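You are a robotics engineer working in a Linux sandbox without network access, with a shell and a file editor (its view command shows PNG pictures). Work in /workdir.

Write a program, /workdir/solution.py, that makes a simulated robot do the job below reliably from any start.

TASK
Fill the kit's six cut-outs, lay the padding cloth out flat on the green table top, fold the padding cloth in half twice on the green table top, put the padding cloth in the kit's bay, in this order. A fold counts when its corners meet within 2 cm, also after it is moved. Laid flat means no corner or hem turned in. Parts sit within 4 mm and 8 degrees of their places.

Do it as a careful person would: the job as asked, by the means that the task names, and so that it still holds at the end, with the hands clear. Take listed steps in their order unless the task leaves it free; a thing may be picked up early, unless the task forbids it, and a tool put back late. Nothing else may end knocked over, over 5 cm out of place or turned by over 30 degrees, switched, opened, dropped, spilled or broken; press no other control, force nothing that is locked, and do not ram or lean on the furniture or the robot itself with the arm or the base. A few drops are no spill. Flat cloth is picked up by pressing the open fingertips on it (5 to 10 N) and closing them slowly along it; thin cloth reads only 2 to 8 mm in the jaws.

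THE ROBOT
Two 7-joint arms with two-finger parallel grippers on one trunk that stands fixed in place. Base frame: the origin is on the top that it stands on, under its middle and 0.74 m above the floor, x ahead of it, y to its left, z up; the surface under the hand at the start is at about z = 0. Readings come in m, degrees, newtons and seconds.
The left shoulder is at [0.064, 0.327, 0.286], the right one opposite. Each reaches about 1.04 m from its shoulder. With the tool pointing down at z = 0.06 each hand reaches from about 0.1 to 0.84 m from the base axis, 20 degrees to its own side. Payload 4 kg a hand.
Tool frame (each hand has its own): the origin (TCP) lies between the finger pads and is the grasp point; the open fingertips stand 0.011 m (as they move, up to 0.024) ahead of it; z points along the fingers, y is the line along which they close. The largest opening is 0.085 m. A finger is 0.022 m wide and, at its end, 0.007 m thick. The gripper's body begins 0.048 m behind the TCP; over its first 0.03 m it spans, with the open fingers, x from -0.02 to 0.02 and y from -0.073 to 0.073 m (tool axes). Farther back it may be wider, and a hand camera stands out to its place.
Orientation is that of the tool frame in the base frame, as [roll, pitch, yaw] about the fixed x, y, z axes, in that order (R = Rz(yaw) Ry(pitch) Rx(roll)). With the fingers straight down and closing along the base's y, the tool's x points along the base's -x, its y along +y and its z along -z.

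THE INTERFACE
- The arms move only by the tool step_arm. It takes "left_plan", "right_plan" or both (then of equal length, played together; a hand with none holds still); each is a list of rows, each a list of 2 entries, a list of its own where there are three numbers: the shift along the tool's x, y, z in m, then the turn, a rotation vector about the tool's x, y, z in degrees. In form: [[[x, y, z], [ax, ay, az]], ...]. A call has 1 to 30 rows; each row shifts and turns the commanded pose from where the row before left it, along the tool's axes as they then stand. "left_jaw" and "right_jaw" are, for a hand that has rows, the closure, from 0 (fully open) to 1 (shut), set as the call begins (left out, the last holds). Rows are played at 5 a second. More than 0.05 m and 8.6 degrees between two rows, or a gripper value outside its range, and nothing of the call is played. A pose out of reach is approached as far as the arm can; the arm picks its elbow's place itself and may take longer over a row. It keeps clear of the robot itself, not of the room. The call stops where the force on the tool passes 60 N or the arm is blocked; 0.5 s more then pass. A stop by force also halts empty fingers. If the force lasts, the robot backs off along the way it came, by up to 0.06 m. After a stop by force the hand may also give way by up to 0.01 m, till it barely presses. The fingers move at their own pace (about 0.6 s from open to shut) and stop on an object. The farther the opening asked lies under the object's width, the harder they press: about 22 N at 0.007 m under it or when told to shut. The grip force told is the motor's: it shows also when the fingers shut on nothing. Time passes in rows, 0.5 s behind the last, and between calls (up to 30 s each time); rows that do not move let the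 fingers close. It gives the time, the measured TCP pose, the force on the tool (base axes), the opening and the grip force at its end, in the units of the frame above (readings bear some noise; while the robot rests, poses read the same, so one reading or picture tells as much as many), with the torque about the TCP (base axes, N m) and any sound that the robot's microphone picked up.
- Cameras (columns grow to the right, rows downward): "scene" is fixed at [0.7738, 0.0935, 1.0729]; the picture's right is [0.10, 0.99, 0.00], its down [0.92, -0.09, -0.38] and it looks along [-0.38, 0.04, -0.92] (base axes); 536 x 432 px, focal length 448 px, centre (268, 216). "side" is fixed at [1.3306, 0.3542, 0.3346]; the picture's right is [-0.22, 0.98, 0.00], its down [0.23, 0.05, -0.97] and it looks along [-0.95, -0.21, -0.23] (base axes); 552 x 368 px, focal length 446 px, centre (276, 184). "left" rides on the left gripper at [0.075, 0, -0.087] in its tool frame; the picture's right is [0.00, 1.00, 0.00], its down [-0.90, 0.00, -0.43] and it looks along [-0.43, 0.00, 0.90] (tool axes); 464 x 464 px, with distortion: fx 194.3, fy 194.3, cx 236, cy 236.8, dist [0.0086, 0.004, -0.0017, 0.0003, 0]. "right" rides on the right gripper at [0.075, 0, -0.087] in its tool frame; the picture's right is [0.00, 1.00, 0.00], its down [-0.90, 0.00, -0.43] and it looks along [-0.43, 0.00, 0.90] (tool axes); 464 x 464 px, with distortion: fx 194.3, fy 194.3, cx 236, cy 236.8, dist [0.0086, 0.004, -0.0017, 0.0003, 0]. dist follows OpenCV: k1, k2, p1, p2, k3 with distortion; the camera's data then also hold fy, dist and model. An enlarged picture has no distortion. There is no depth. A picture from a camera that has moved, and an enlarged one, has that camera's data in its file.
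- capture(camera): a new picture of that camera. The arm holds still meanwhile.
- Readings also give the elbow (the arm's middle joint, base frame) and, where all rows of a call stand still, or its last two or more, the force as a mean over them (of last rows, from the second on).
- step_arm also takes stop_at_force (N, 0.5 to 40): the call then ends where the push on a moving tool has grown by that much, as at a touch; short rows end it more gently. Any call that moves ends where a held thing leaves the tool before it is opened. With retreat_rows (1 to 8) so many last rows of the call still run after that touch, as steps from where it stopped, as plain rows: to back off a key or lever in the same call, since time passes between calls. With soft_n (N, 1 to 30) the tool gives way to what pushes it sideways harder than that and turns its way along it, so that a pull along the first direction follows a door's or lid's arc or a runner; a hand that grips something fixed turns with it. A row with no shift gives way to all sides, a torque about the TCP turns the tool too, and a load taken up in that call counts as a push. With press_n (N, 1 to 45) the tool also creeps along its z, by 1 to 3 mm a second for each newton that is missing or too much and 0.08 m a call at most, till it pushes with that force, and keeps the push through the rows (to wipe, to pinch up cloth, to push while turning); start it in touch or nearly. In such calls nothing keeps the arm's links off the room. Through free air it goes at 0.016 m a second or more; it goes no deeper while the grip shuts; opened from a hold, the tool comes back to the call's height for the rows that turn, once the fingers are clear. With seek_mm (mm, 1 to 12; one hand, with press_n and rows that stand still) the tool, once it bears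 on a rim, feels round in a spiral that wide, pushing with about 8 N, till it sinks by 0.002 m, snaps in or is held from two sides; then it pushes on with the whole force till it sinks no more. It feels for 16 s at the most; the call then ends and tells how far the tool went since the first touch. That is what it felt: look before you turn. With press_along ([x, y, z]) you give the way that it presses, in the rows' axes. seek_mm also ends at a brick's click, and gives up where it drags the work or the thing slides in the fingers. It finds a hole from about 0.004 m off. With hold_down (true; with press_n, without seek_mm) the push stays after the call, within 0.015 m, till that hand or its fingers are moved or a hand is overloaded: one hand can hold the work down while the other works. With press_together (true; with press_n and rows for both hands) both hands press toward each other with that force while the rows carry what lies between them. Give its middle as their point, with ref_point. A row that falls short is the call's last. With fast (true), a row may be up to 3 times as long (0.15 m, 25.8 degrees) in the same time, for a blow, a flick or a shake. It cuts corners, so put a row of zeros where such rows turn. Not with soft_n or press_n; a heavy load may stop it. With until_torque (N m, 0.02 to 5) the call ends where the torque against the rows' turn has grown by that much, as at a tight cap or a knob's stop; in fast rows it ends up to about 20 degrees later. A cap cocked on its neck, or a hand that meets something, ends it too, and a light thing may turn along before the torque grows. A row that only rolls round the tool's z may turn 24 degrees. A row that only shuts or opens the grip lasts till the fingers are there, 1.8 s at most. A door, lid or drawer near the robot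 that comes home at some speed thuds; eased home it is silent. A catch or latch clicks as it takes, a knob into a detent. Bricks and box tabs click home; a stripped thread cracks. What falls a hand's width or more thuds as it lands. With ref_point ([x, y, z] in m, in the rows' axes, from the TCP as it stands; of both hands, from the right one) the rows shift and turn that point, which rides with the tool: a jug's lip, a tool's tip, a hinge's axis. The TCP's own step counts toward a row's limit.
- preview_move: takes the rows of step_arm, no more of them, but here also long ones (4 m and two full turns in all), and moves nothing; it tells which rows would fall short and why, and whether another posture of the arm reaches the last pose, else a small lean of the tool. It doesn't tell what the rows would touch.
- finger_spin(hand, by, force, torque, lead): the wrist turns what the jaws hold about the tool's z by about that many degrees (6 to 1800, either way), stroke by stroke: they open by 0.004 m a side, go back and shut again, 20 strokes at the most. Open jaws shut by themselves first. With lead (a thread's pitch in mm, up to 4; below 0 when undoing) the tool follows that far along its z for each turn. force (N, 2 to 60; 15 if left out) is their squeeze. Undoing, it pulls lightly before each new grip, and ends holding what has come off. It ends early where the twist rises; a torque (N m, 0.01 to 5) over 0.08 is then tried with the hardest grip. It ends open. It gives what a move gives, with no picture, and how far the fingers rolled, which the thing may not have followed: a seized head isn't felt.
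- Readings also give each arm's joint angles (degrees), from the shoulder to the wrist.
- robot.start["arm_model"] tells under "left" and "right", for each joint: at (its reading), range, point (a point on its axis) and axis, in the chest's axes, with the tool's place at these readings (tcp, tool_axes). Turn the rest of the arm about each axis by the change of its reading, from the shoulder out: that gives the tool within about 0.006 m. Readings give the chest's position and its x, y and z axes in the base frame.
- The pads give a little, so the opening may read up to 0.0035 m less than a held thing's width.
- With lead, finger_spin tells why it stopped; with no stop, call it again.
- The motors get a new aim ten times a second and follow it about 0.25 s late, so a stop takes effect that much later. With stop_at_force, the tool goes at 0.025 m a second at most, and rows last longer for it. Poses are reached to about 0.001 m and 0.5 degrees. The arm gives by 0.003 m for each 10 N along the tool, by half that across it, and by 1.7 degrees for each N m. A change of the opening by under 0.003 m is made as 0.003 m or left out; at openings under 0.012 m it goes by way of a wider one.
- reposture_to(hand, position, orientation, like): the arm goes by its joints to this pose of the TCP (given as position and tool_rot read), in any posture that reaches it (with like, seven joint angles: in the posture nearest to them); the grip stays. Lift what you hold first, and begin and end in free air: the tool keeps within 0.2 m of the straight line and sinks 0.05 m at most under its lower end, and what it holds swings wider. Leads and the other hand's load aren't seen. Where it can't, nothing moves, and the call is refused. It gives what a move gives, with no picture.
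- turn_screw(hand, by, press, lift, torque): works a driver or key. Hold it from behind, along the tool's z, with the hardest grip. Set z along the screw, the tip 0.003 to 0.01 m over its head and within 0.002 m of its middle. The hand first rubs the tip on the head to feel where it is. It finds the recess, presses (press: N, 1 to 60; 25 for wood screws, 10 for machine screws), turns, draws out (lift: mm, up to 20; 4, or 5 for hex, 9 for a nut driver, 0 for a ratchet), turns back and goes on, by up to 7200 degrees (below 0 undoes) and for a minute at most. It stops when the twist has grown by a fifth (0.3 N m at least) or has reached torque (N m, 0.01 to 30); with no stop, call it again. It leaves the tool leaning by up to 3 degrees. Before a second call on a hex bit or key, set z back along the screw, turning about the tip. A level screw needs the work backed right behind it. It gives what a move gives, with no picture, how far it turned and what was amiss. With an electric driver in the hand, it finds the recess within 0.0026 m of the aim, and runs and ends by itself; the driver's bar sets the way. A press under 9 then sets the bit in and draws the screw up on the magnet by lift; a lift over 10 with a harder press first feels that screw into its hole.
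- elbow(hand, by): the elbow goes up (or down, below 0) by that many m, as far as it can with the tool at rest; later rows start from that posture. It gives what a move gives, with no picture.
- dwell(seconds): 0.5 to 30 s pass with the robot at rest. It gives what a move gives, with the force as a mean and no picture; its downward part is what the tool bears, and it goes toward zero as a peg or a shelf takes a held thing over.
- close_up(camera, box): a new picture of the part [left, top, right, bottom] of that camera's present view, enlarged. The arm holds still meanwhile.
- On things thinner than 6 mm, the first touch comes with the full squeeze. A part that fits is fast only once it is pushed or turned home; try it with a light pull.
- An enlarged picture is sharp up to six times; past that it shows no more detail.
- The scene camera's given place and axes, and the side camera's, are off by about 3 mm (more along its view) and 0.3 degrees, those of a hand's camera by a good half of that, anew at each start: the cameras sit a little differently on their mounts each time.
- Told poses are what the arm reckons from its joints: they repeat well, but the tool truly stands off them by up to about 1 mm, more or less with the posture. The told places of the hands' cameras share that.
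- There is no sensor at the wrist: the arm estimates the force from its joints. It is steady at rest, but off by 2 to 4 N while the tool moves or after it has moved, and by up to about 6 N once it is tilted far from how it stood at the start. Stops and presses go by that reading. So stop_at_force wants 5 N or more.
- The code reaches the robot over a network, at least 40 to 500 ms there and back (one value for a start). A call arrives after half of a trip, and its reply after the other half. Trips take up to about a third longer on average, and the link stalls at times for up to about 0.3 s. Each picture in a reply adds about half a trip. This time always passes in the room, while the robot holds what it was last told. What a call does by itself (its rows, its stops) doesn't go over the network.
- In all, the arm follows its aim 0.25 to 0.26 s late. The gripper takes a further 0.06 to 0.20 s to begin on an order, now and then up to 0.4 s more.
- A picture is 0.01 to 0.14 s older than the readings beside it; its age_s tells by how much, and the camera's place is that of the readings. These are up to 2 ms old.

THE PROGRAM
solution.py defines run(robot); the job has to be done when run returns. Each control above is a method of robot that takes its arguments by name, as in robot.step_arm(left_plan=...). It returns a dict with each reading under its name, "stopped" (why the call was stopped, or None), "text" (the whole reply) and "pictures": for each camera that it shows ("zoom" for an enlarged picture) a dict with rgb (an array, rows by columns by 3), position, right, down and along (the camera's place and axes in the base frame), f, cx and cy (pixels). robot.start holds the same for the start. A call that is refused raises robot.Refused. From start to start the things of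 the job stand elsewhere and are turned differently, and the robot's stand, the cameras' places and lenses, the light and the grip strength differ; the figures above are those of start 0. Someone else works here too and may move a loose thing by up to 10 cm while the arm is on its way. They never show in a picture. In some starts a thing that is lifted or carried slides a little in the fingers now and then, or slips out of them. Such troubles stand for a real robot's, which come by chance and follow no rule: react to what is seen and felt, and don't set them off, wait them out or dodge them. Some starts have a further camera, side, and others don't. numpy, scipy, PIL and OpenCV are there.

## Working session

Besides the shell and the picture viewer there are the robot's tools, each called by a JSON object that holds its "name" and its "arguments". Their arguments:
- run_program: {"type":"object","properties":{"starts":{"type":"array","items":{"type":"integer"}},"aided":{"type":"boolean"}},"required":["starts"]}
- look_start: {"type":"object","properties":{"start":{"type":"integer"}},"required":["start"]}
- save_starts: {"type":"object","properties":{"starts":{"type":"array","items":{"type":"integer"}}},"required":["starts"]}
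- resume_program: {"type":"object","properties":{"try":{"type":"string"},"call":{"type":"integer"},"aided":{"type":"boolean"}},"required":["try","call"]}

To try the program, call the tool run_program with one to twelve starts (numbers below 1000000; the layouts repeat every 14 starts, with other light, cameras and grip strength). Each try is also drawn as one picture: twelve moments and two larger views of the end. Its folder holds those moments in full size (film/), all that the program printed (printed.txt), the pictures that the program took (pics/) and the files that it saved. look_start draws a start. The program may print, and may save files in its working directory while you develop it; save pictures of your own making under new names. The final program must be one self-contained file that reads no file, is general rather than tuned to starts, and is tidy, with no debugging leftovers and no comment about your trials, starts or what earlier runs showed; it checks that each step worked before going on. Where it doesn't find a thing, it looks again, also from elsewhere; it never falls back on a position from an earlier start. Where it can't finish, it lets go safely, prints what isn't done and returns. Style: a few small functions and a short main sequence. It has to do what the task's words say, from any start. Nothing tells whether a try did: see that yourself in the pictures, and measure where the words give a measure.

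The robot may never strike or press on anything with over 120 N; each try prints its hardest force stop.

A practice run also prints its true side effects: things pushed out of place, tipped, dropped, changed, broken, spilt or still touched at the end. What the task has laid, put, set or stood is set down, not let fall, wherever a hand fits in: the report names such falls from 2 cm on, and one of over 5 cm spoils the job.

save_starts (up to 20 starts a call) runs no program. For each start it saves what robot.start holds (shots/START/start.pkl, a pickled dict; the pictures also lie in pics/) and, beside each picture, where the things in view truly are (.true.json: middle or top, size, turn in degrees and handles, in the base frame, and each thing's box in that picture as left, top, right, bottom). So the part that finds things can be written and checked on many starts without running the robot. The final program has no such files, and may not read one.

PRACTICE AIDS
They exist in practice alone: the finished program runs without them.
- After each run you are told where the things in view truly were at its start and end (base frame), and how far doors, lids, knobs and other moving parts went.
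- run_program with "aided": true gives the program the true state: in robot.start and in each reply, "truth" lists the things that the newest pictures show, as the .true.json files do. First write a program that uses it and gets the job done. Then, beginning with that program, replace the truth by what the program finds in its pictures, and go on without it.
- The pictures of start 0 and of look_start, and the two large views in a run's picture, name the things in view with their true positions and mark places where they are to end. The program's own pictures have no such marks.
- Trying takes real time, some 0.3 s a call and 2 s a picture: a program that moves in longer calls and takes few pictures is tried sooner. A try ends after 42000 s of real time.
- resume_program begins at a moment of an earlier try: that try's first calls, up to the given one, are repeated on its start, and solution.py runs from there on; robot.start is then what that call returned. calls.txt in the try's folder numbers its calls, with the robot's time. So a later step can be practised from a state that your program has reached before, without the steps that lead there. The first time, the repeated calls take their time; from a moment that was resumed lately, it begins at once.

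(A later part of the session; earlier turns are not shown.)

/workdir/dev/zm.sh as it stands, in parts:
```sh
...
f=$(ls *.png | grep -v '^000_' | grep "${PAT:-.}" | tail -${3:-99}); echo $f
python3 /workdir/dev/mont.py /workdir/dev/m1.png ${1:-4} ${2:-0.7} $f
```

{"name": "run_program", "arguments": {"starts": [66,67,68,69,70,71,72,73,74,75,76,77]}}

```text
start 66: the program ran to its end; ended at 2601 s after 1115 calls; force stops 0; side effects: none; picture: runs/122_start66/film.png
truly, at the start (base frame, m): lashing coil middle [0.393, 0.048, 0.013], turned -27.0 degrees; small cam buckle middle [0.545, 0.123, 0.01], turned 92.0 degrees; edge guard middle [0.252, -0.107, 0.018], turned -47.0 degrees; lashing coil middle [0.171, 0.151, 0.013], turned -49.0 degrees; small cam buckle middle [0.336, 0.121, 0.01], turned -166.0 degrees; edge guard middle [0.43, 0.223, 0.018], turned -177.0 degrees; padding cloth middle [0.153, -0.123, 0.023], its own corners [[0.11, -0.205, 0.009], [0.194, -0.164, 0.001], [0.25, -0.079, 0.03], [0.088, -0.075, 0.003]], 22% lying open; green table top top [0.276, 0.163, 0.0], turned 45.0 degrees; kit's bay top [0.54, 0.365, 0.004], turned 45.0 degrees; leaflet middle [0.359, 0.525, 0.133], turned 47.0 degrees; kit tray middle [0.594, 0.311, 0.012], turned 45.0 degrees
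truly, at the end (base frame, m): lashing coil middle [0.645, 0.165, 0.029], turned -41.0 degrees; small cam buckle middle [0.649, 0.265, 0.026], turned 45.0 degrees; edge guard middle [0.697, 0.311, 0.034], turned 45.0 degrees; lashing coil middle [0.597, 0.214, 0.029], turned -51.0 degrees; small cam buckle middle [0.698, 0.216, 0.026], turned 45.0 degrees; edge guard middle [0.746, 0.265, 0.034], turned 46.0 degrees; padding cloth middle [0.538, 0.359, 0.008], its own corners [[0.433, 0.352, 0.01], [0.434, 0.352, 0.011], [0.432, 0.356, 0.015], [0.434, 0.361, 0.005]], 26% lying open; green table top top [0.276, 0.163, 0.0], turned 45.0 degrees; kit's bay top [0.54, 0.365, 0.004], turned 45.0 degrees; leaflet middle [0.359, 0.525, 0.133], turned 47.0 degrees; kit tray middle [0.594, 0.311, 0.012], turned 45.0 degrees

start 67: the program ran to its end; ended at 697 s after 374 calls; force stops 0; side effects: none; picture: runs/122_start67/film.png
truly, at the start (base frame, m): lashing coil middle [0.246, 0.091, 0.013], turned 80.0 degrees; small cam buckle middle [0.455, 0.005, 0.01], turned 135.0 degrees; edge guard middle [0.54, 0.036, 0.018], turned -78.0 degrees; lashing coil middle [0.375, -0.053, 0.013], turned 147.0 degrees; small cam buckle middle [0.366, 0.195, 0.01], turned -148.0 degrees; edge guard middle [0.381, 0.11, 0.018], turned -94.0 degrees; padding cloth middle [0.171, -0.168, 0.019], its own corners [[0.145, -0.265, 0.006], [0.213, -0.205, 0.001], [0.249, -0.128, 0.004], [0.098, -0.116, 0.002]], 23% lying open; green table top top [0.276, 0.163, 0.0], turned 45.0 degrees; kit's bay top [0.54, 0.365, 0.004], turned 45.0 degrees; leaflet middle [0.354, 0.518, 0.133], turned 44.0 degrees; kit tray middle [0.594, 0.311, 0.012], turned 45.0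 degrees
truly, at the end (base frame, m): lashing coil middle [0.597, 0.214, 0.029], turned 91.0 degrees; small cam buckle middle [0.697, 0.217, 0.026], turned 45.0 degrees; edge guard middle [0.745, 0.266, 0.034], turned 45.0 degrees; lashing coil middle [0.646, 0.165, 0.029], turned 146.0 degrees; small cam buckle middle [0.649, 0.265, 0.026], turned 45.0 degrees; edge guard middle [0.697, 0.313, 0.034], turned 45.0 degrees; padding cloth middle [0.537, 0.368, 0.008], its own corners [[0.432, 0.364, 0.006], [0.434, 0.373, 0.005], [0.431, 0.368, 0.009], [0.433, 0.366, 0.008]], 25% lying open; green table top top [0.276, 0.163, 0.0], turned 45.0 degrees; kit's bay top [0.54, 0.365, 0.004], turned 45.0 degrees; leaflet middle [0.354, 0.518, 0.133], turned 44.0 degrees; kit tray middle [0.594, 0.311, 0.012], turned 45.0 degrees

start 68: the program ran to its end; ended at 5072 s after 2528 calls; force stops 0; side effects: none; picture: runs/122_start68/film.png
truly, at the start (base frame, m): lashing coil middle [0.582, 0.028, 0.013], turned 34.0 degrees; small cam buckle middle [0.339, 0.238, 0.01], turned -117.0 degrees; edge guard middle [0.484, 0.17, 0.018], turned 58.0 degrees; lashing coil middle [0.416, 0.09, 0.013], turned 34.0 degrees; small cam buckle middle [0.385, -0.038, 0.01], turned 72.0 degrees; edge guard middle [0.272, 0.083, 0.018], turned -133.0 degrees; padding cloth middle [0.204, -0.084, 0.022], its own corners [[0.136, -0.167, 0.007], [0.233, -0.132, 0.001], [0.299, -0.092, 0.001], [0.157, -0.015, 0.001]], 21% lying open; green table top top [0.276, 0.163, 0.0], turned 45.0 degrees; kit's bay top [0.54, 0.365, 0.004], turned 45.0 degrees; leaflet middle [0.382, 0.562, 0.133], turned 41.0 degrees; kit tray middle [0.594, 0.311, 0.012],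 turned 45.0 degrees
truly, at the end (base frame, m): lashing coil middle [0.646, 0.166, 0.029], turned 9.0 degrees; small cam buckle middle [0.698, 0.217, 0.026], turned 45.0 degrees; edge guard middle [0.746, 0.265, 0.034], turned 45.0 degrees; lashing coil middle [0.599, 0.214, 0.029], turned 18.0 degrees; small cam buckle middle [0.649, 0.266, 0.026], turned 45.0 degrees; edge guard middle [0.699, 0.312, 0.034], turned 45.0 degrees; padding cloth middle [0.537, 0.366, 0.008], its own corners [[0.433, 0.364, 0.009], [0.431, 0.366, 0.011], [0.431, 0.367, 0.013], [0.438, 0.362, 0.007]], 26% lying open; green table top top [0.276, 0.163, 0.0], turned 45.0 degrees; kit's bay top [0.54, 0.365, 0.004], turned 45.0 degrees; leaflet middle [0.382, 0.562, 0.133], turned 41.0 degrees; kit tray middle [0.594, 0.311, 0.012], turned 45.0 degrees

start 69: the program ran to its end; ended at 1133 s after 549 calls; force stops 0; side effects: none; picture: runs/122_start69/film.png
truly, at the start (base frame, m): lashing coil middle [0.233, 0.25, 0.013], turned -151.0 degrees; small cam buckle middle [0.475, 0.165, 0.01], turned -175.0 degrees; edge guard middle [0.552, 0.05, 0.018], turned -114.0 degrees; lashing coil middle [0.566, 0.281, 0.013], turned -61.0 degrees; small cam buckle middle [0.467, 0.052, 0.01], turned -164.0 degrees; edge guard middle [0.382, 0.096, 0.018], turned -41.0 degrees; padding cloth middle [0.441, -0.08, 0.024], its own corners [[0.484, -0.185, 0.005], [0.497, -0.083, 0.001], [0.475, 0.017, 0.001], [0.378, -0.087, 0.001]], 20% lying open; green table top top [0.28, 0.21, 0.0], turned 90.0 degrees; kit's bay top [0.324, 0.54, 0.004], turned 90.0 degrees; kit tray middle [0.4, 0.54, 0.012], turned 90.0 degrees; leaflet middle [0.09, 0.625, 0.133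], turned 93.0 degrees
truly, at the end (base frame, m): lashing coil middle [0.471, 0.475, 0.029], turned -101.0 degrees; small cam buckle middle [0.539, 0.547, 0.026], turned 90.0 degrees; edge guard middle [0.54, 0.615, 0.034], turned 90.0 degrees; lashing coil middle [0.541, 0.474, 0.029], turned -62.0 degrees; small cam buckle middle [0.471, 0.547, 0.026], turned 90.0 degrees; edge guard middle [0.471, 0.614, 0.034], turned 90.0 degrees; padding cloth middle [0.358, -0.008, 0.002], its own corners [[0.517, 0.151, 0.003], [0.205, 0.146, 0.007], [0.204, -0.167, 0.01], [0.513, -0.159, 0.01]], 99% lying open; green table top top [0.28, 0.21, 0.0], turned 90.0 degrees; kit's bay top [0.324, 0.54, 0.004], turned 90.0 degrees; kit tray middle [0.4, 0.54, 0.012], turned 90.0 degrees
Stopped because the cloth did not end up neatly folded in the bay. Not done: spreading, folding and packing the cloth.

start 70: the program ran to its end; ended at 1080 s after 552 calls; force stops 0; side effects: none; picture: runs/122_start70/film.png
truly, at the start (base frame, m): lashing coil middle [0.396, -0.081, 0.013], turned -134.0 degrees; small cam buckle middle [0.424, 0.202, 0.01], turned -72.0 degrees; edge guard middle [0.487, 0.15, 0.018], turned -156.0 degrees; lashing coil middle [0.497, -0.009, 0.013], turned 40.0 degrees; small cam buckle middle [0.368, 0.095, 0.01], turned 47.0 degrees; edge guard middle [0.283, 0.094, 0.018], turned -145.0 degrees; padding cloth middle [0.198, -0.143, 0.019], its own corners [[0.172, -0.244, 0.007], [0.242, -0.173, 0.002], [0.282, -0.114, 0.001], [0.143, -0.092, 0.002]], 21% lying open; green table top top [0.276, 0.163, 0.0], turned 45.0 degrees; kit's bay top [0.54, 0.365, 0.004], turned 45.0 degrees; leaflet middle [0.362,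 0.521, 0.133], turned 42.0 degrees; kit tray middle [0.594, 0.311, 0.012], turned 45.0 degrees
truly, at the end (base frame, m): lashing coil middle [0.598, 0.215, 0.029], turned -134.0 degrees; small cam buckle middle [0.697, 0.217, 0.026], turned 44.0 degrees; edge guard middle [0.745, 0.265, 0.034], turned 45.0 degrees; lashing coil middle [0.646, 0.167, 0.029], turned 25.0 degrees; small cam buckle middle [0.649, 0.265, 0.026], turned 45.0 degrees; edge guard middle [0.698, 0.313, 0.034], turned 45.0 degrees; padding cloth middle [0.54, 0.372, 0.008], its own corners [[0.438, 0.377, 0.005], [0.438, 0.368, 0.009], [0.436, 0.368, 0.007], [0.434, 0.368, 0.005]], 27% lying open; green table top top [0.276, 0.163, 0.0], turned 45.0 degrees; kit's bay top [0.54, 0.365, 0.004], turned 45.0 degrees; leaflet middle [0.362, 0.521, 0.133], turned 42.0 degrees; kit tray middle [0.594, 0.311, 0.012], turned 45.0 degrees

start 71: the program ran to its end; ended at 2662 s after 1264 calls; force stops 0; side effects: none; picture: runs/122_start71/film.png
truly, at the start (base frame, m): lashing coil middle [0.487, 0.115, 0.013], turned -172.0 degrees; small cam buckle middle [0.365, 0.107, 0.01], turned 15.0 degrees; edge guard middle [0.468, -0.074, 0.018], turned -124.0 degrees; lashing coil middle [0.368, 0.233, 0.013], turned 60.0 degrees; small cam buckle middle [0.398, 0.024, 0.01], turned 176.0 degrees; edge guard middle [0.591, 0.073, 0.018], turned -91.0 degrees; padding cloth middle [0.121, -0.167, 0.022], its own corners [[0.09, -0.264, 0.007], [0.153, -0.201, 0.002], [0.199, -0.129, 0.001], [0.06, -0.129, 0.001]], 19% lying open; green table top top [0.276, 0.163, 0.0], turned 45.0 degrees; kit's bay top [0.54, 0.365, 0.004], turned 45.0 degrees; leaflet middle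 [0.343, 0.509, 0.133], turned 50.0 degrees; kit tray middle [0.594, 0.311, 0.012], turned 45.0 degrees
truly, at the end (base frame, m): lashing coil middle [0.647, 0.165, 0.029], turned 158.0 degrees; small cam buckle middle [0.65, 0.265, 0.026], turned 45.0 degrees; edge guard middle [0.698, 0.313, 0.034], turned 45.0 degrees; lashing coil middle [0.598, 0.215, 0.029], turned 32.0 degrees; small cam buckle middle [0.696, 0.216, 0.026], turned 45.0 degrees; edge guard middle [0.746, 0.266, 0.034], turned 45.0 degrees; padding cloth middle [0.538, 0.365, 0.008], its own corners [[0.433, 0.362, 0.015], [0.438, 0.363, 0.005], [0.432, 0.362, 0.01], [0.433, 0.36, 0.012]], 26% lying open; green table top top [0.276, 0.163, 0.0], turned 45.0 degrees; kit's bay top [0.54, 0.365, 0.004], turned 45.0 degrees; leaflet middle [0.34, 0.514, 0.133], turned 49.0 degrees; kit tray middle [0.594, 0.311, 0.012], turned 45.0 degrees

start 72: the program ran to its end; ended at 1426 s after 711 calls; force stops 0; side effects: none; picture: runs/122_start72/film.png
truly, at the start (base frame, m): lashing coil middle [0.272, -0.099, 0.013], turned 132.0 degrees; small cam buckle middle [0.404, 0.258, 0.01], turned -103.0 degrees; edge guard middle [0.597, 0.06, 0.018], turned 175.0 degrees; lashing coil middle [0.449, 0.038, 0.013], turned 61.0 degrees; small cam buckle middle [0.395, 0.136, 0.01], turned -174.0 degrees; edge guard middle [0.478, -0.057, 0.018], turned -68.0 degrees; padding cloth middle [0.146, -0.069, 0.023], its own corners [[0.087, -0.166, 0.008], [0.177, -0.104, 0.009], [0.257, -0.032, 0.001], [0.088, -0.024, 0.001]], 24% lying open; green table top top [0.276, 0.163, 0.0], turned 45.0 degrees; kit's bay top [0.54, 0.365, 0.004], turned 45.0 degrees; leaflet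 middle [0.323, 0.475, 0.133], turned 44.0 degrees; kit tray middle [0.594, 0.311, 0.012], turned 45.0 degrees
truly, at the end (base frame, m): lashing coil middle [0.598, 0.213, 0.029], turned 146.0 degrees; small cam buckle middle [0.65, 0.264, 0.026], turned 45.0 degrees; edge guard middle [0.746, 0.264, 0.034], turned 45.0 degrees; lashing coil middle [0.647, 0.165, 0.029], turned 46.0 degrees; small cam buckle middle [0.698, 0.215, 0.026], turned 45.0 degrees; edge guard middle [0.698, 0.313, 0.034], turned 45.0 degrees; padding cloth middle [0.54, 0.367, 0.008], its own corners [[0.435, 0.36, 0.009], [0.439, 0.364, 0.006], [0.435, 0.362, 0.017], [0.436, 0.361, 0.01]], 25% lying open; green table top top [0.276, 0.163, 0.0], turned 45.0 degrees; kit's bay top [0.54, 0.365, 0.004], turned 45.0 degrees; leaflet middle [0.323, 0.475, 0.133], turned 44.0 degrees; kit tray middle [0.594, 0.311, 0.012], turned 45.0 degrees

start 73: the program ran to its end; ended at 2777 s after 1347 calls; force stops 0; side effects: lk cloth on the floor; picture: runs/122_start73/film.png
truly, at the start (base frame, m): lashing coil middle [0.368, 0.213, 0.013], turned -141.0 degrees; small cam buckle middle [0.326, 0.369, 0.01], turned 124.0 degrees; edge guard middle [0.485, 0.094, 0.018], turned -43.0 degrees; lashing coil middle [0.118, 0.136, 0.013], turned 160.0 degrees; small cam buckle middle [0.196, 0.33, 0.01], turned -97.0 degrees; edge guard middle [0.476, 0.227, 0.018], turned 156.0 degrees; padding cloth middle [0.261, -0.113, 0.018], its own corners [[0.325, -0.204, 0.004], [0.312, -0.101, 0.001], [0.286, -0.021, 0.001], [0.169, -0.121, 0.002]], 22% lying open; green table top top [0.18, 0.21, 0.0], turned 90.0 degrees; kit's bay top [0.224, 0.54, 0.004], turned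 90.0 degrees; kit tray middle [0.3, 0.54, 0.012], turned 90.0 degrees
truly, at the end (base frame, m): lashing coil middle [0.44, 0.474, 0.029], turned -126.0 degrees; small cam buckle middle [0.439, 0.546, 0.026], turned 90.0 degrees; edge guard middle [0.372, 0.614, 0.034], turned 90.0 degrees; lashing coil middle [0.372, 0.474, 0.029], turned -156.0 degrees; small cam buckle middle [0.371, 0.546, 0.026], turned 90.0 degrees; edge guard middle [0.441, 0.615, 0.034], turned 90.0 degrees; padding cloth middle [0.565, 0.522, -0.732], its own corners [[0.72, 0.587, -0.735], [0.489, 0.456, -0.739], [0.353, 0.532, -0.738], [0.61, 0.545, -0.733]], 46% lying open; green table top top [0.18, 0.21, 0.0], turned 90.0 degrees; kit's bay top [0.224, 0.54, 0.004], turned 90.0 degrees; kit tray middle [0.3, 0.54, 0.012], turned 90.0 degrees
Stopped because the cloth was not found. Not done: spreading, folding and packing the cloth.

start 74: the program ran to its end; ended at 1506 s after 681 calls; force stops 0; side effects: none; picture: runs/122_start74/film.png
truly, at the start (base frame, m): lashing coil middle [0.509, 0.104, 0.013], turned 129.0 degrees; small cam buckle middle [0.34, 0.132, 0.01], turned -16.0 degrees; edge guard middle [0.486, -0.018, 0.018], turned 13.0 degrees; lashing coil middle [0.379, 0.256, 0.013], turned -100.0 degrees; small cam buckle middle [0.436, 0.079, 0.01], turned -143.0 degrees; edge guard middle [0.334, 0.036, 0.018], turned 63.0 degrees; padding cloth middle [0.167, -0.138, 0.021], its own corners [[0.11, -0.229, 0.006], [0.203, -0.184, 0.001], [0.263, -0.139, 0.001], [0.111, -0.067, 0.001]], 22% lying open; green table top top [0.276, 0.163, 0.0], turned 45.0 degrees; kit's bay top [0.54, 0.365, 0.004], turned 45.0 degrees; leaflet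 middle [0.396, 0.585, 0.133], turned 41.0 degrees; kit tray middle [0.594, 0.311, 0.012], turned 45.0 degrees
truly, at the end (base frame, m): lashing coil middle [0.646, 0.166, 0.029], turned 99.0 degrees; small cam buckle middle [0.649, 0.263, 0.026], turned 45.0 degrees; edge guard middle [0.746, 0.263, 0.034], turned 45.0 degrees; lashing coil middle [0.598, 0.213, 0.029], turned -129.0 degrees; small cam buckle middle [0.697, 0.216, 0.026], turned 45.0 degrees; edge guard middle [0.698, 0.312, 0.034], turned 45.0 degrees; padding cloth middle [0.541, 0.367, 0.008], its own corners [[0.435, 0.362, 0.009], [0.436, 0.362, 0.016], [0.437, 0.362, 0.018], [0.442, 0.366, 0.007]], 25% lying open; green table top top [0.276, 0.163, 0.0], turned 45.0 degrees; kit's bay top [0.54, 0.365, 0.004], turned 45.0 degrees; leaflet middle [0.396, 0.585, 0.133], turned 41.0 degrees; kit tray middle [0.594, 0.311, 0.012], turned 45.0 degrees

start 75: the program ran to its end; ended at 956 s after 524 calls; force stops 0; side effects: none; picture: runs/122_start75/film.png
truly, at the start (base frame, m): lashing coil middle [0.341, -0.062, 0.013], turned -38.0 degrees; small cam buckle middle [0.601, 0.069, 0.01], turned -159.0 degrees; edge guard middle [0.186, 0.062, 0.018], turned -162.0 degrees; lashing coil middle [0.351, 0.047, 0.013], turned -44.0 degrees; small cam buckle middle [0.403, 0.187, 0.01], turned -38.0 degrees; edge guard middle [0.447, 0.035, 0.018], turned 69.0 degrees; padding cloth middle [0.12, -0.141, 0.019], its own corners [[0.095, -0.249, 0.005], [0.162, -0.186, 0.002], [0.2, -0.114, 0.001], [0.063, -0.093, 0.001]], 23% lying open; green table top top [0.276, 0.163, 0.0], turned 45.0 degrees; kit's bay top [0.54, 0.365, 0.004], turned 45.0 degrees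; leaflet middle [0.346, 0.546, 0.133], turned 43.0 degrees; kit tray middle [0.594, 0.311, 0.012], turned 45.0 degrees
truly, at the end (base frame, m): lashing coil middle [0.598, 0.213, 0.029], turned -36.0 degrees; small cam buckle middle [0.65, 0.265, 0.026], turned 46.0 degrees; edge guard middle [0.697, 0.313, 0.034], turned 135.0 degrees; lashing coil middle [0.647, 0.166, 0.029], turned -39.0 degrees; small cam buckle middle [0.699, 0.217, 0.026], turned 45.0 degrees; edge guard middle [0.745, 0.264, 0.034], turned 45.0 degrees; padding cloth middle [0.54, 0.366, 0.008], its own corners [[0.438, 0.368, 0.005], [0.438, 0.365, 0.015], [0.433, 0.364, 0.014], [0.436, 0.362, 0.012]], 25% lying open; green table top top [0.276, 0.163, 0.0], turned 45.0 degrees; kit's bay top [0.54, 0.365, 0.004], turned 45.0 degrees; leaflet middle [0.346, 0.546, 0.133], turned 43.0 degrees; kit tray middle [0.594, 0.311, 0.012], turned 45.0 degrees

start 76: the program ran to its end; ended at 1212 s after 619 calls; force stops 0; side effects: none; picture: runs/122_start76/film.png
truly, at the start (base frame, m): lashing coil middle [0.355, 0.203, 0.013], turned -131.0 degrees; small cam buckle middle [0.214, 0.258, 0.01], turned -112.0 degrees; edge guard middle [0.213, 0.154, 0.018], turned -160.0 degrees; lashing coil middle [0.459, 0.156, 0.013], turned 172.0 degrees; small cam buckle middle [0.32, 0.302, 0.01], turned 117.0 degrees; edge guard middle [0.236, 0.348, 0.018], turned 94.0 degrees; padding cloth middle [0.34, -0.082, 0.018], its own corners [[0.393, -0.167, 0.01], [0.397, -0.079, 0.001], [0.371, 0.002, 0.001], [0.249, -0.101, 0.001]], 23% lying open; green table top top [0.18, 0.21, 0.0], turned 90.0 degrees; kit's bay top [0.224, 0.54, 0.004], turned 90.0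 degrees; kit tray middle [0.3, 0.54, 0.012], turned 90.0 degrees
truly, at the end (base frame, m): lashing coil middle [0.44, 0.475, 0.029], turned -116.0 degrees; small cam buckle middle [0.373, 0.545, 0.026], turned 90.0 degrees; edge guard middle [0.371, 0.615, 0.034], turned 90.0 degrees; lashing coil middle [0.372, 0.474, 0.029], turned -172.0 degrees; small cam buckle middle [0.44, 0.546, 0.026], turned 90.0 degrees; edge guard middle [0.44, 0.615, 0.034], turned 90.0 degrees; padding cloth middle [0.219, 0.545, 0.008], its own corners [[0.142, 0.472, 0.014], [0.146, 0.467, 0.008], [0.149, 0.466, 0.005], [0.146, 0.474, 0.005]], 27% lying open; green table top top [0.18, 0.21, 0.0], turned 90.0 degrees; kit's bay top [0.224, 0.54, 0.004], turned 90.0 degrees; kit tray middle [0.3, 0.54, 0.012], turned 90.0 degrees

start 77: the program ran to its end; ended at 1781 s after 880 calls; force stops 0; side effects: none; picture: runs/122_start77/film.png
truly, at the start (base frame, m): lashing coil middle [0.572, 0.062, 0.013], turned 118.0 degrees; small cam buckle middle [0.273, 0.035, 0.01], turned -6.0 degrees; edge guard middle [0.44, 0.181, 0.018], turned 156.0 degrees; lashing coil middle [0.367, 0.122, 0.013], turned 69.0 degrees; small cam buckle middle [0.36, -0.013, 0.01], turned -59.0 degrees; edge guard middle [0.467, 0.093, 0.018], turned 22.0 degrees; padding cloth middle [0.186, -0.1, 0.019], its own corners [[0.198, -0.21, 0.009], [0.24, -0.13, 0.001], [0.261, -0.043, 0.001], [0.109, -0.061, 0.002]], 23% lying open; green table top top [0.276, 0.163, 0.0], turned 45.0 degrees; kit's bay top [0.54, 0.365, 0.004], turned 45.0 degrees; leaflet middle [0.293, 0.488, 0.133], turned 52.0 degrees; kit tray middle [0.594, 0.311, 0.012], turned 45.0 degrees
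truly, at the end (base frame, m): lashing coil middle [0.647, 0.166, 0.029], turned 103.0 degrees; small cam buckle middle [0.65, 0.264, 0.026], turned 45.0 degrees; edge guard middle [0.697, 0.313, 0.034], turned 45.0 degrees; lashing coil middle [0.598, 0.215, 0.029], turned 54.0 degrees; small cam buckle middle [0.698, 0.216, 0.026], turned 45.0 degrees; edge guard middle [0.744, 0.264, 0.034], turned 45.0 degrees; padding cloth middle [0.537, 0.367, 0.008], its own corners [[0.436, 0.362, 0.023], [0.437, 0.362, 0.025], [0.434, 0.371, 0.006], [0.432, 0.372, 0.012]], 26% lying open; green table top top [0.276, 0.163, 0.0], turned 45.0 degrees; kit's bay top [0.54, 0.365, 0.004], turned 45.0 degrees; leaflet middle [0.301, 0.491, 0.133], turned 53.0 degrees; kit tray middle [0.594, 0.311, 0.012], turned 45.0 degrees
```

```bash
cd /workdir; ls runs/122_start69 runs/122_start69/pics | tail -70 | tr '\n' ' '; tail -60 runs/122_start69/calls.txt | cut -c1-150 | tr '\n' ';'; cat runs/122_start69/pics/$(ls runs/122_start69/pics | grep json | tail -1) | head -c 900
```

```text
421_zoom.json 421_zoom.png 423_zoom.json 423_zoom.png 425_zoom.json 425_zoom.png 441_zoom.json 441_zoom.png 443_zoom.json 443_zoom.png 449_zoom.json 449_zoom.png 451_zoom.json 451_zoom.png 453_zoom.json 453_zoom.png 468_zoom.json 468_zoom.png 470_zoom.json 470_zoom.png 475_zoom.json 475_zoom.png 477_zoom.json 477_zoom.png 479_zoom.json 479_zoom.png 495_zoom.json 495_zoom.png 497_zoom.json 497_zoom.png 502_zoom.json 502_zoom.png 504_zoom.json 504_zoom.png 506_zoom.json 506_zoom.png 522_zoom.json 522_zoom.png 524_zoom.json 524_zoom.png 529_zoom.json 529_zoom.png 532_zoom.json 532_zoom.png 534_zoom.json 534_zoom.png 549_zoom.json 549_zoom.png 551_zoom.json 551_zoom.png 557_zoom.json 557_zoom.png 559_zoom.json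 559_zoom.png 561_zoom.json 561_zoom.png 575_zoom.json 575_zoom.png 577_zoom.json 577_zoom.png 583_zoom.json 583_zoom.png 585_zoom.json 585_zoom.png 587_zoom.json 587_zoom.png 602_zoom.json 602_zoom.png 604_zoom.json 604_zoom.png 490 1003.4 s step_arm;491 1007.2 s reposture_to;492 1009.9 s step_arm;493 1013.5 s step_arm;494 1013.6 s close_up;495 1015.0 s step_arm;496 1015.1 s close_up;497 1016.3 s step_arm;498 1020.1 s step_arm;499 1021.4 s step_arm;500 1025.0 s step_arm;501 1025.2 s close_up;502 1027.5 s step_arm;503 1027.6 s close_up;504 1030.1 s step_arm;505 1030.3 s close_up;506 1031.4 s step_arm;507 1033.3 s step_arm;508 1034.1 s step_arm;509 1037.6 s step_arm;510 1042.2 s step_arm;511 1043.0 s step_arm;512 1044.7 s step_arm;513 1049.5 s step_arm;514 1051.2 s step_arm;515 1056.4 s step_arm;516 1060.2 s reposture_to;517 1062.7 s step_arm;518 1066.3 s step_arm;519 1066.5 s close_up;520 1067.8 s step_arm;521 1067.9 s close_up;522 1069.1 s step_arm;523 1073.3 s step_arm;524 1075.3 s step_arm;525 1079.0 s step_arm;526 1079.1 s close_up;527 1081.5 s step_arm;528 1081.7 s close_up;529 1084.0 s step_arm;530 1084.1 s close_up;531 1085.2 s step_arm;532 1087.0 s step_arm;533 1088.1 s step_arm;534 1094.7 s step_arm;535 1101.3 s step_arm;536 1102.2 s step_arm;537 1103.3 s step_arm;538 1104.9 s step_arm;539 1108.6 s step_arm;540 1111.0 s step_arm;541 1116.5 s step_arm;542 1121.0 s reposture_to;543 1122.9 s step_arm;544 1126.6 s step_arm;545 1126.7 s close_up;546 1128.1 s step_arm;547 1128.2 s close_up;548 1129.3 s step_arm;549 1132.8 s step_arm;{"position": [0.3897, -0.0431, 0.4784], "right": [-0.7516, -0.6597, 0.0021], "down": [-0.5941, 0.6782, 0.4326], "along": [-0.2868, 0.3239, -0.9015], "f": 350.7, "cx": 232.3, "cy": 414.7, "age_s": 0.024}
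```

View /workdir/runs/122_start69/film.png

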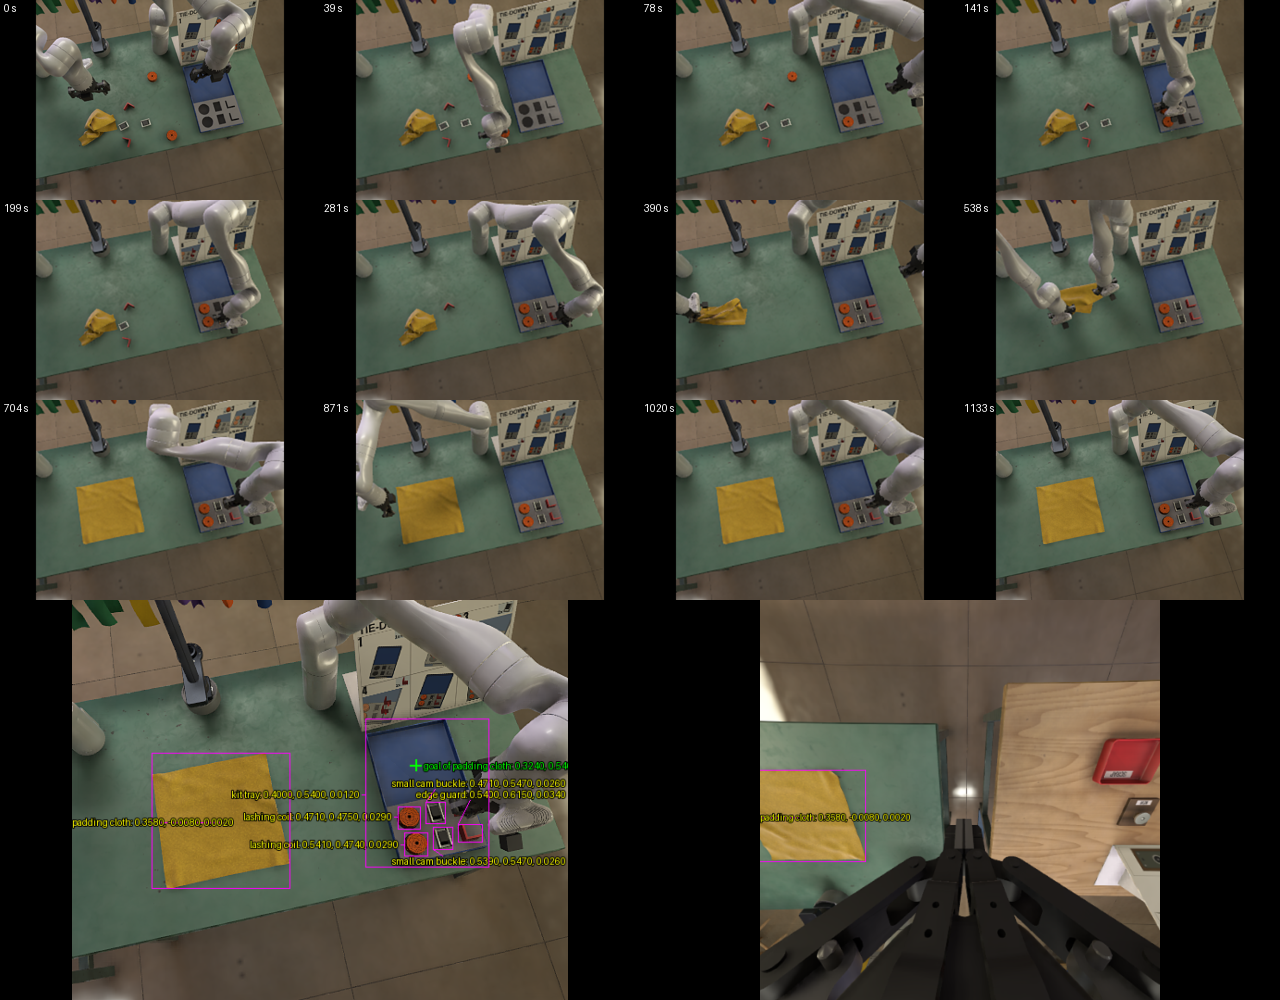

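View /workdir/runs/122_start73/film.png

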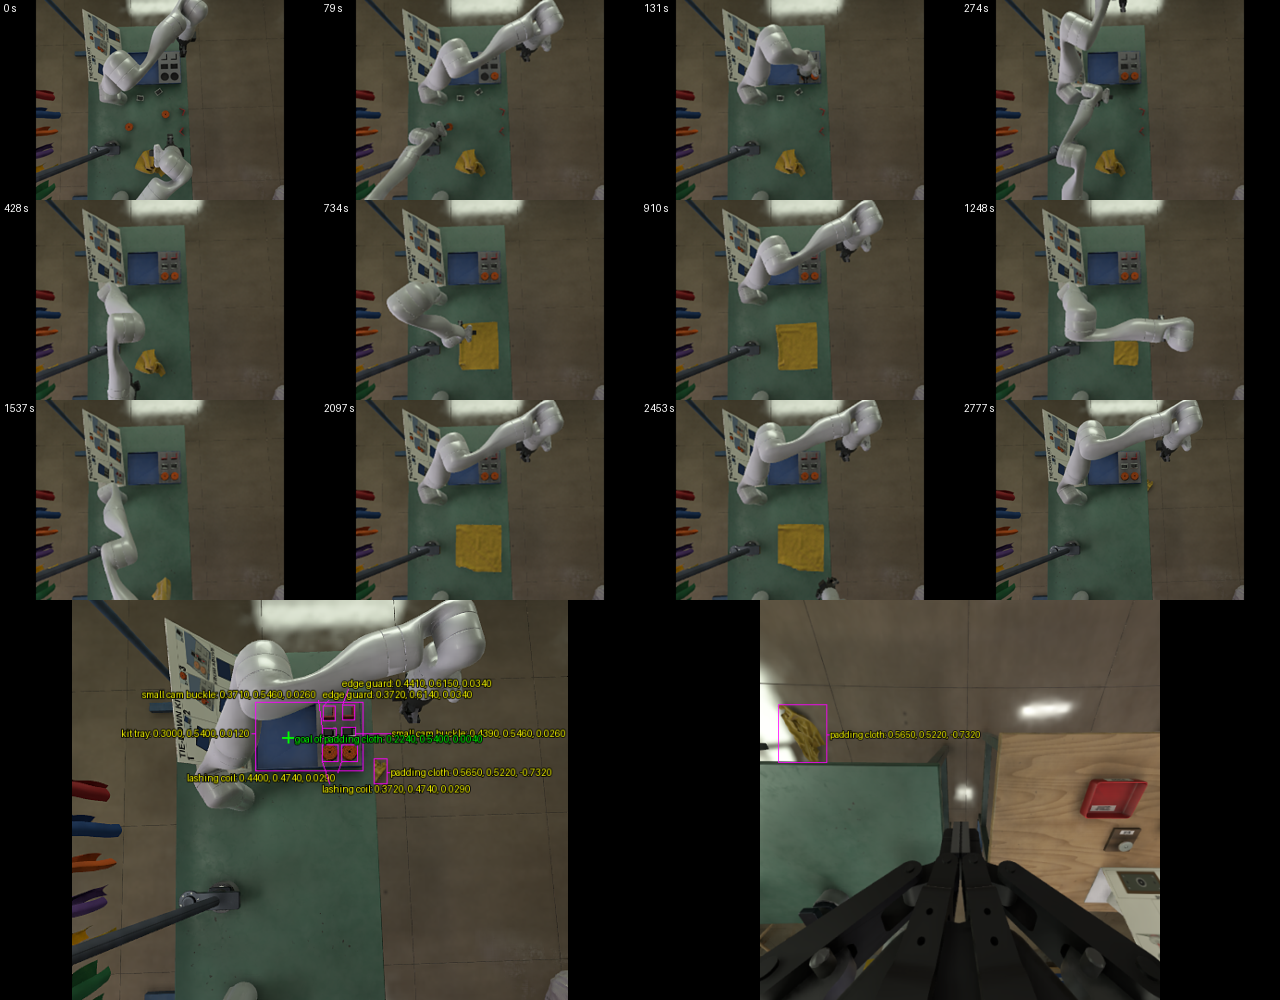

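```bash
cd /workdir && cat > dev/pv.py <<'E'
# pv.py RUN slice cols size : montage of a run's own pictures with call numbers
import sys,glob,cv2,numpy as np
d='/workdir/runs/'+sys.argv[1]; P=sorted([p for p in glob.glob(d+'/pics/*.png') if not p.split('/')[-1].startswith('000')],key=lambda p:int(p.split('/')[-1].split('_')[0]))
C=[l.split() for l in open(d+'/calls.txt') if l.split()[-1] in('close_up','capture')]
print(len(P),len(C)); L=eval('list(zip(P[::-1],C[::-1]))[::-1][%s]'%sys.argv[2]); n,s=int(sys.argv[3]),int(sys.argv[4]); T=[]
for p,c in L:
    im=cv2.resize(cv2.imread(p),(s,s),interpolation=cv2.INTER_AREA); cv2.putText(im,'#%s t%d'%(c[0],float(c[1])),(2,11),0,0.38,(255,255,255),1); T.append(im)
T+=[T[0]*0]*(-len(T)%n); cv2.imwrite('/workdir/dev/m1.png',np.vstack([np.hstack(T[i:i+n]) for i in range(0,len(T),n)]))
E
python3 dev/pv.py 122_start73 -96: 12 140; tail -95 runs/122_start73/calls.txt | sed 's/ s step_arm//' | tr '\n' ';'
```

```text
131 131
1253 2593.2;1254 2594.9;1255 2596.3;1256 2597.6;1257 2598.9;1258 2600.1;1259 2602.2;1260 2603.7;1261 2605.7;1262 2608.7;1263 2611.2;1264 2615.0;1265 2615.2 s close_up;1266 2616.2;1267 2618.1;1268 2619.0;1269 2622.6;1270 2624.7;1271 2625.9;1272 2627.6;1273 2629.1;1274 2630.6;1275 2632.1;1276 2638.0;1277 2638.9;1278 2640.3;1279 2641.2;1280 2642.9;1281 2644.5;1282 2646.0;1283 2647.1;1284 2648.2;1285 2649.4;1286 2650.3;1287 2656.2;1288 2657.8;1289 2663.7;1290 2668.0;1291 2669.7;1292 2671.1;1293 2673.0;1294 2678.5;1295 2680.5;1296 2684.2;1297 2685.8;1298 2689.5;1299 2689.7 s close_up;1300 2690.7;1301 2692.2;1302 2694.0;1303 2695.3;1304 2696.6;1305 2697.8;1306 2699.1;1307 2700.4;1308 2701.7;1309 2702.9;1310 2704.6;1311 2706.1;1312 2707.9;1313 2711.6;1314 2714.4;1315 2718.2;1316 2718.4 s close_up;1317 2719.4;1318 2720.9;1319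 2722.8;1320 2724.1;1321 2725.4;1322 2726.6;1323 2727.9;1324 2729.2;1325 2730.4;1326 2731.9;1327 2734.1;1328 2735.6;1329 2737.6;1330 2741.2;1331 2743.8;1332 2747.5;1333 2747.7 s close_up;1334 2751.0;1335 2751.2 s capture;1336 2754.8;1337 2755.0 s capture;1338 2759.3;1339 2759.5 s capture;1340 2762.9;1341 2763.1 s capture;1342 2767.4;1343 2767.6 s capture;1344 2771.9;1345 2772.1 s capture;1346 2774.1;1347 2776.7;
```

View /workdir/dev/m1.png

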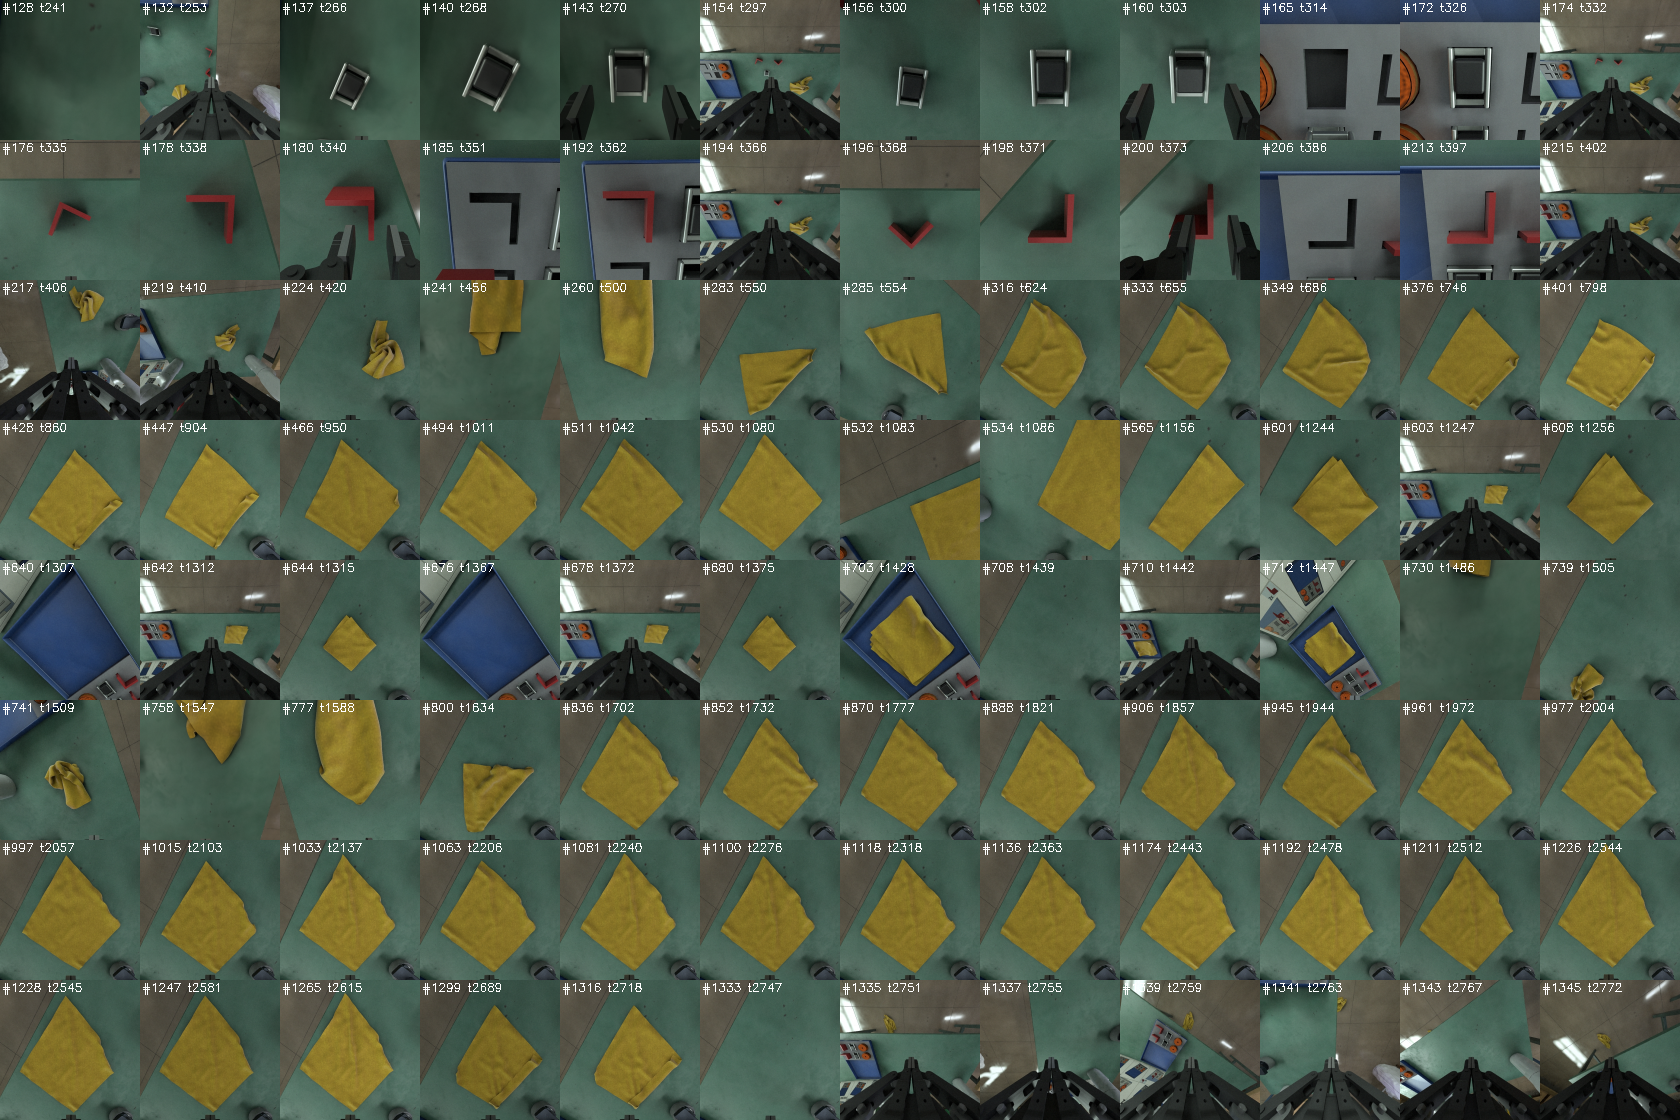

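```bash
cd /workdir && python3 dev/pv.py 122_start68 42: 16 110; cp dev/m1.png dev/m2.png;  python3 dev/pv.py 122_start66 50: 16 110; cp dev/m1.png dev/m3.png; python3 dev/pv.py 122_start71 42: 16 110; python3 -c "
import cv2,numpy as np
cv2.imwrite('dev/m1.png',np.vstack([cv2.imread('dev/m3.png'),cv2.imread('dev/m1.png')]))"
```

```text
196 196
122 122
121 121
```

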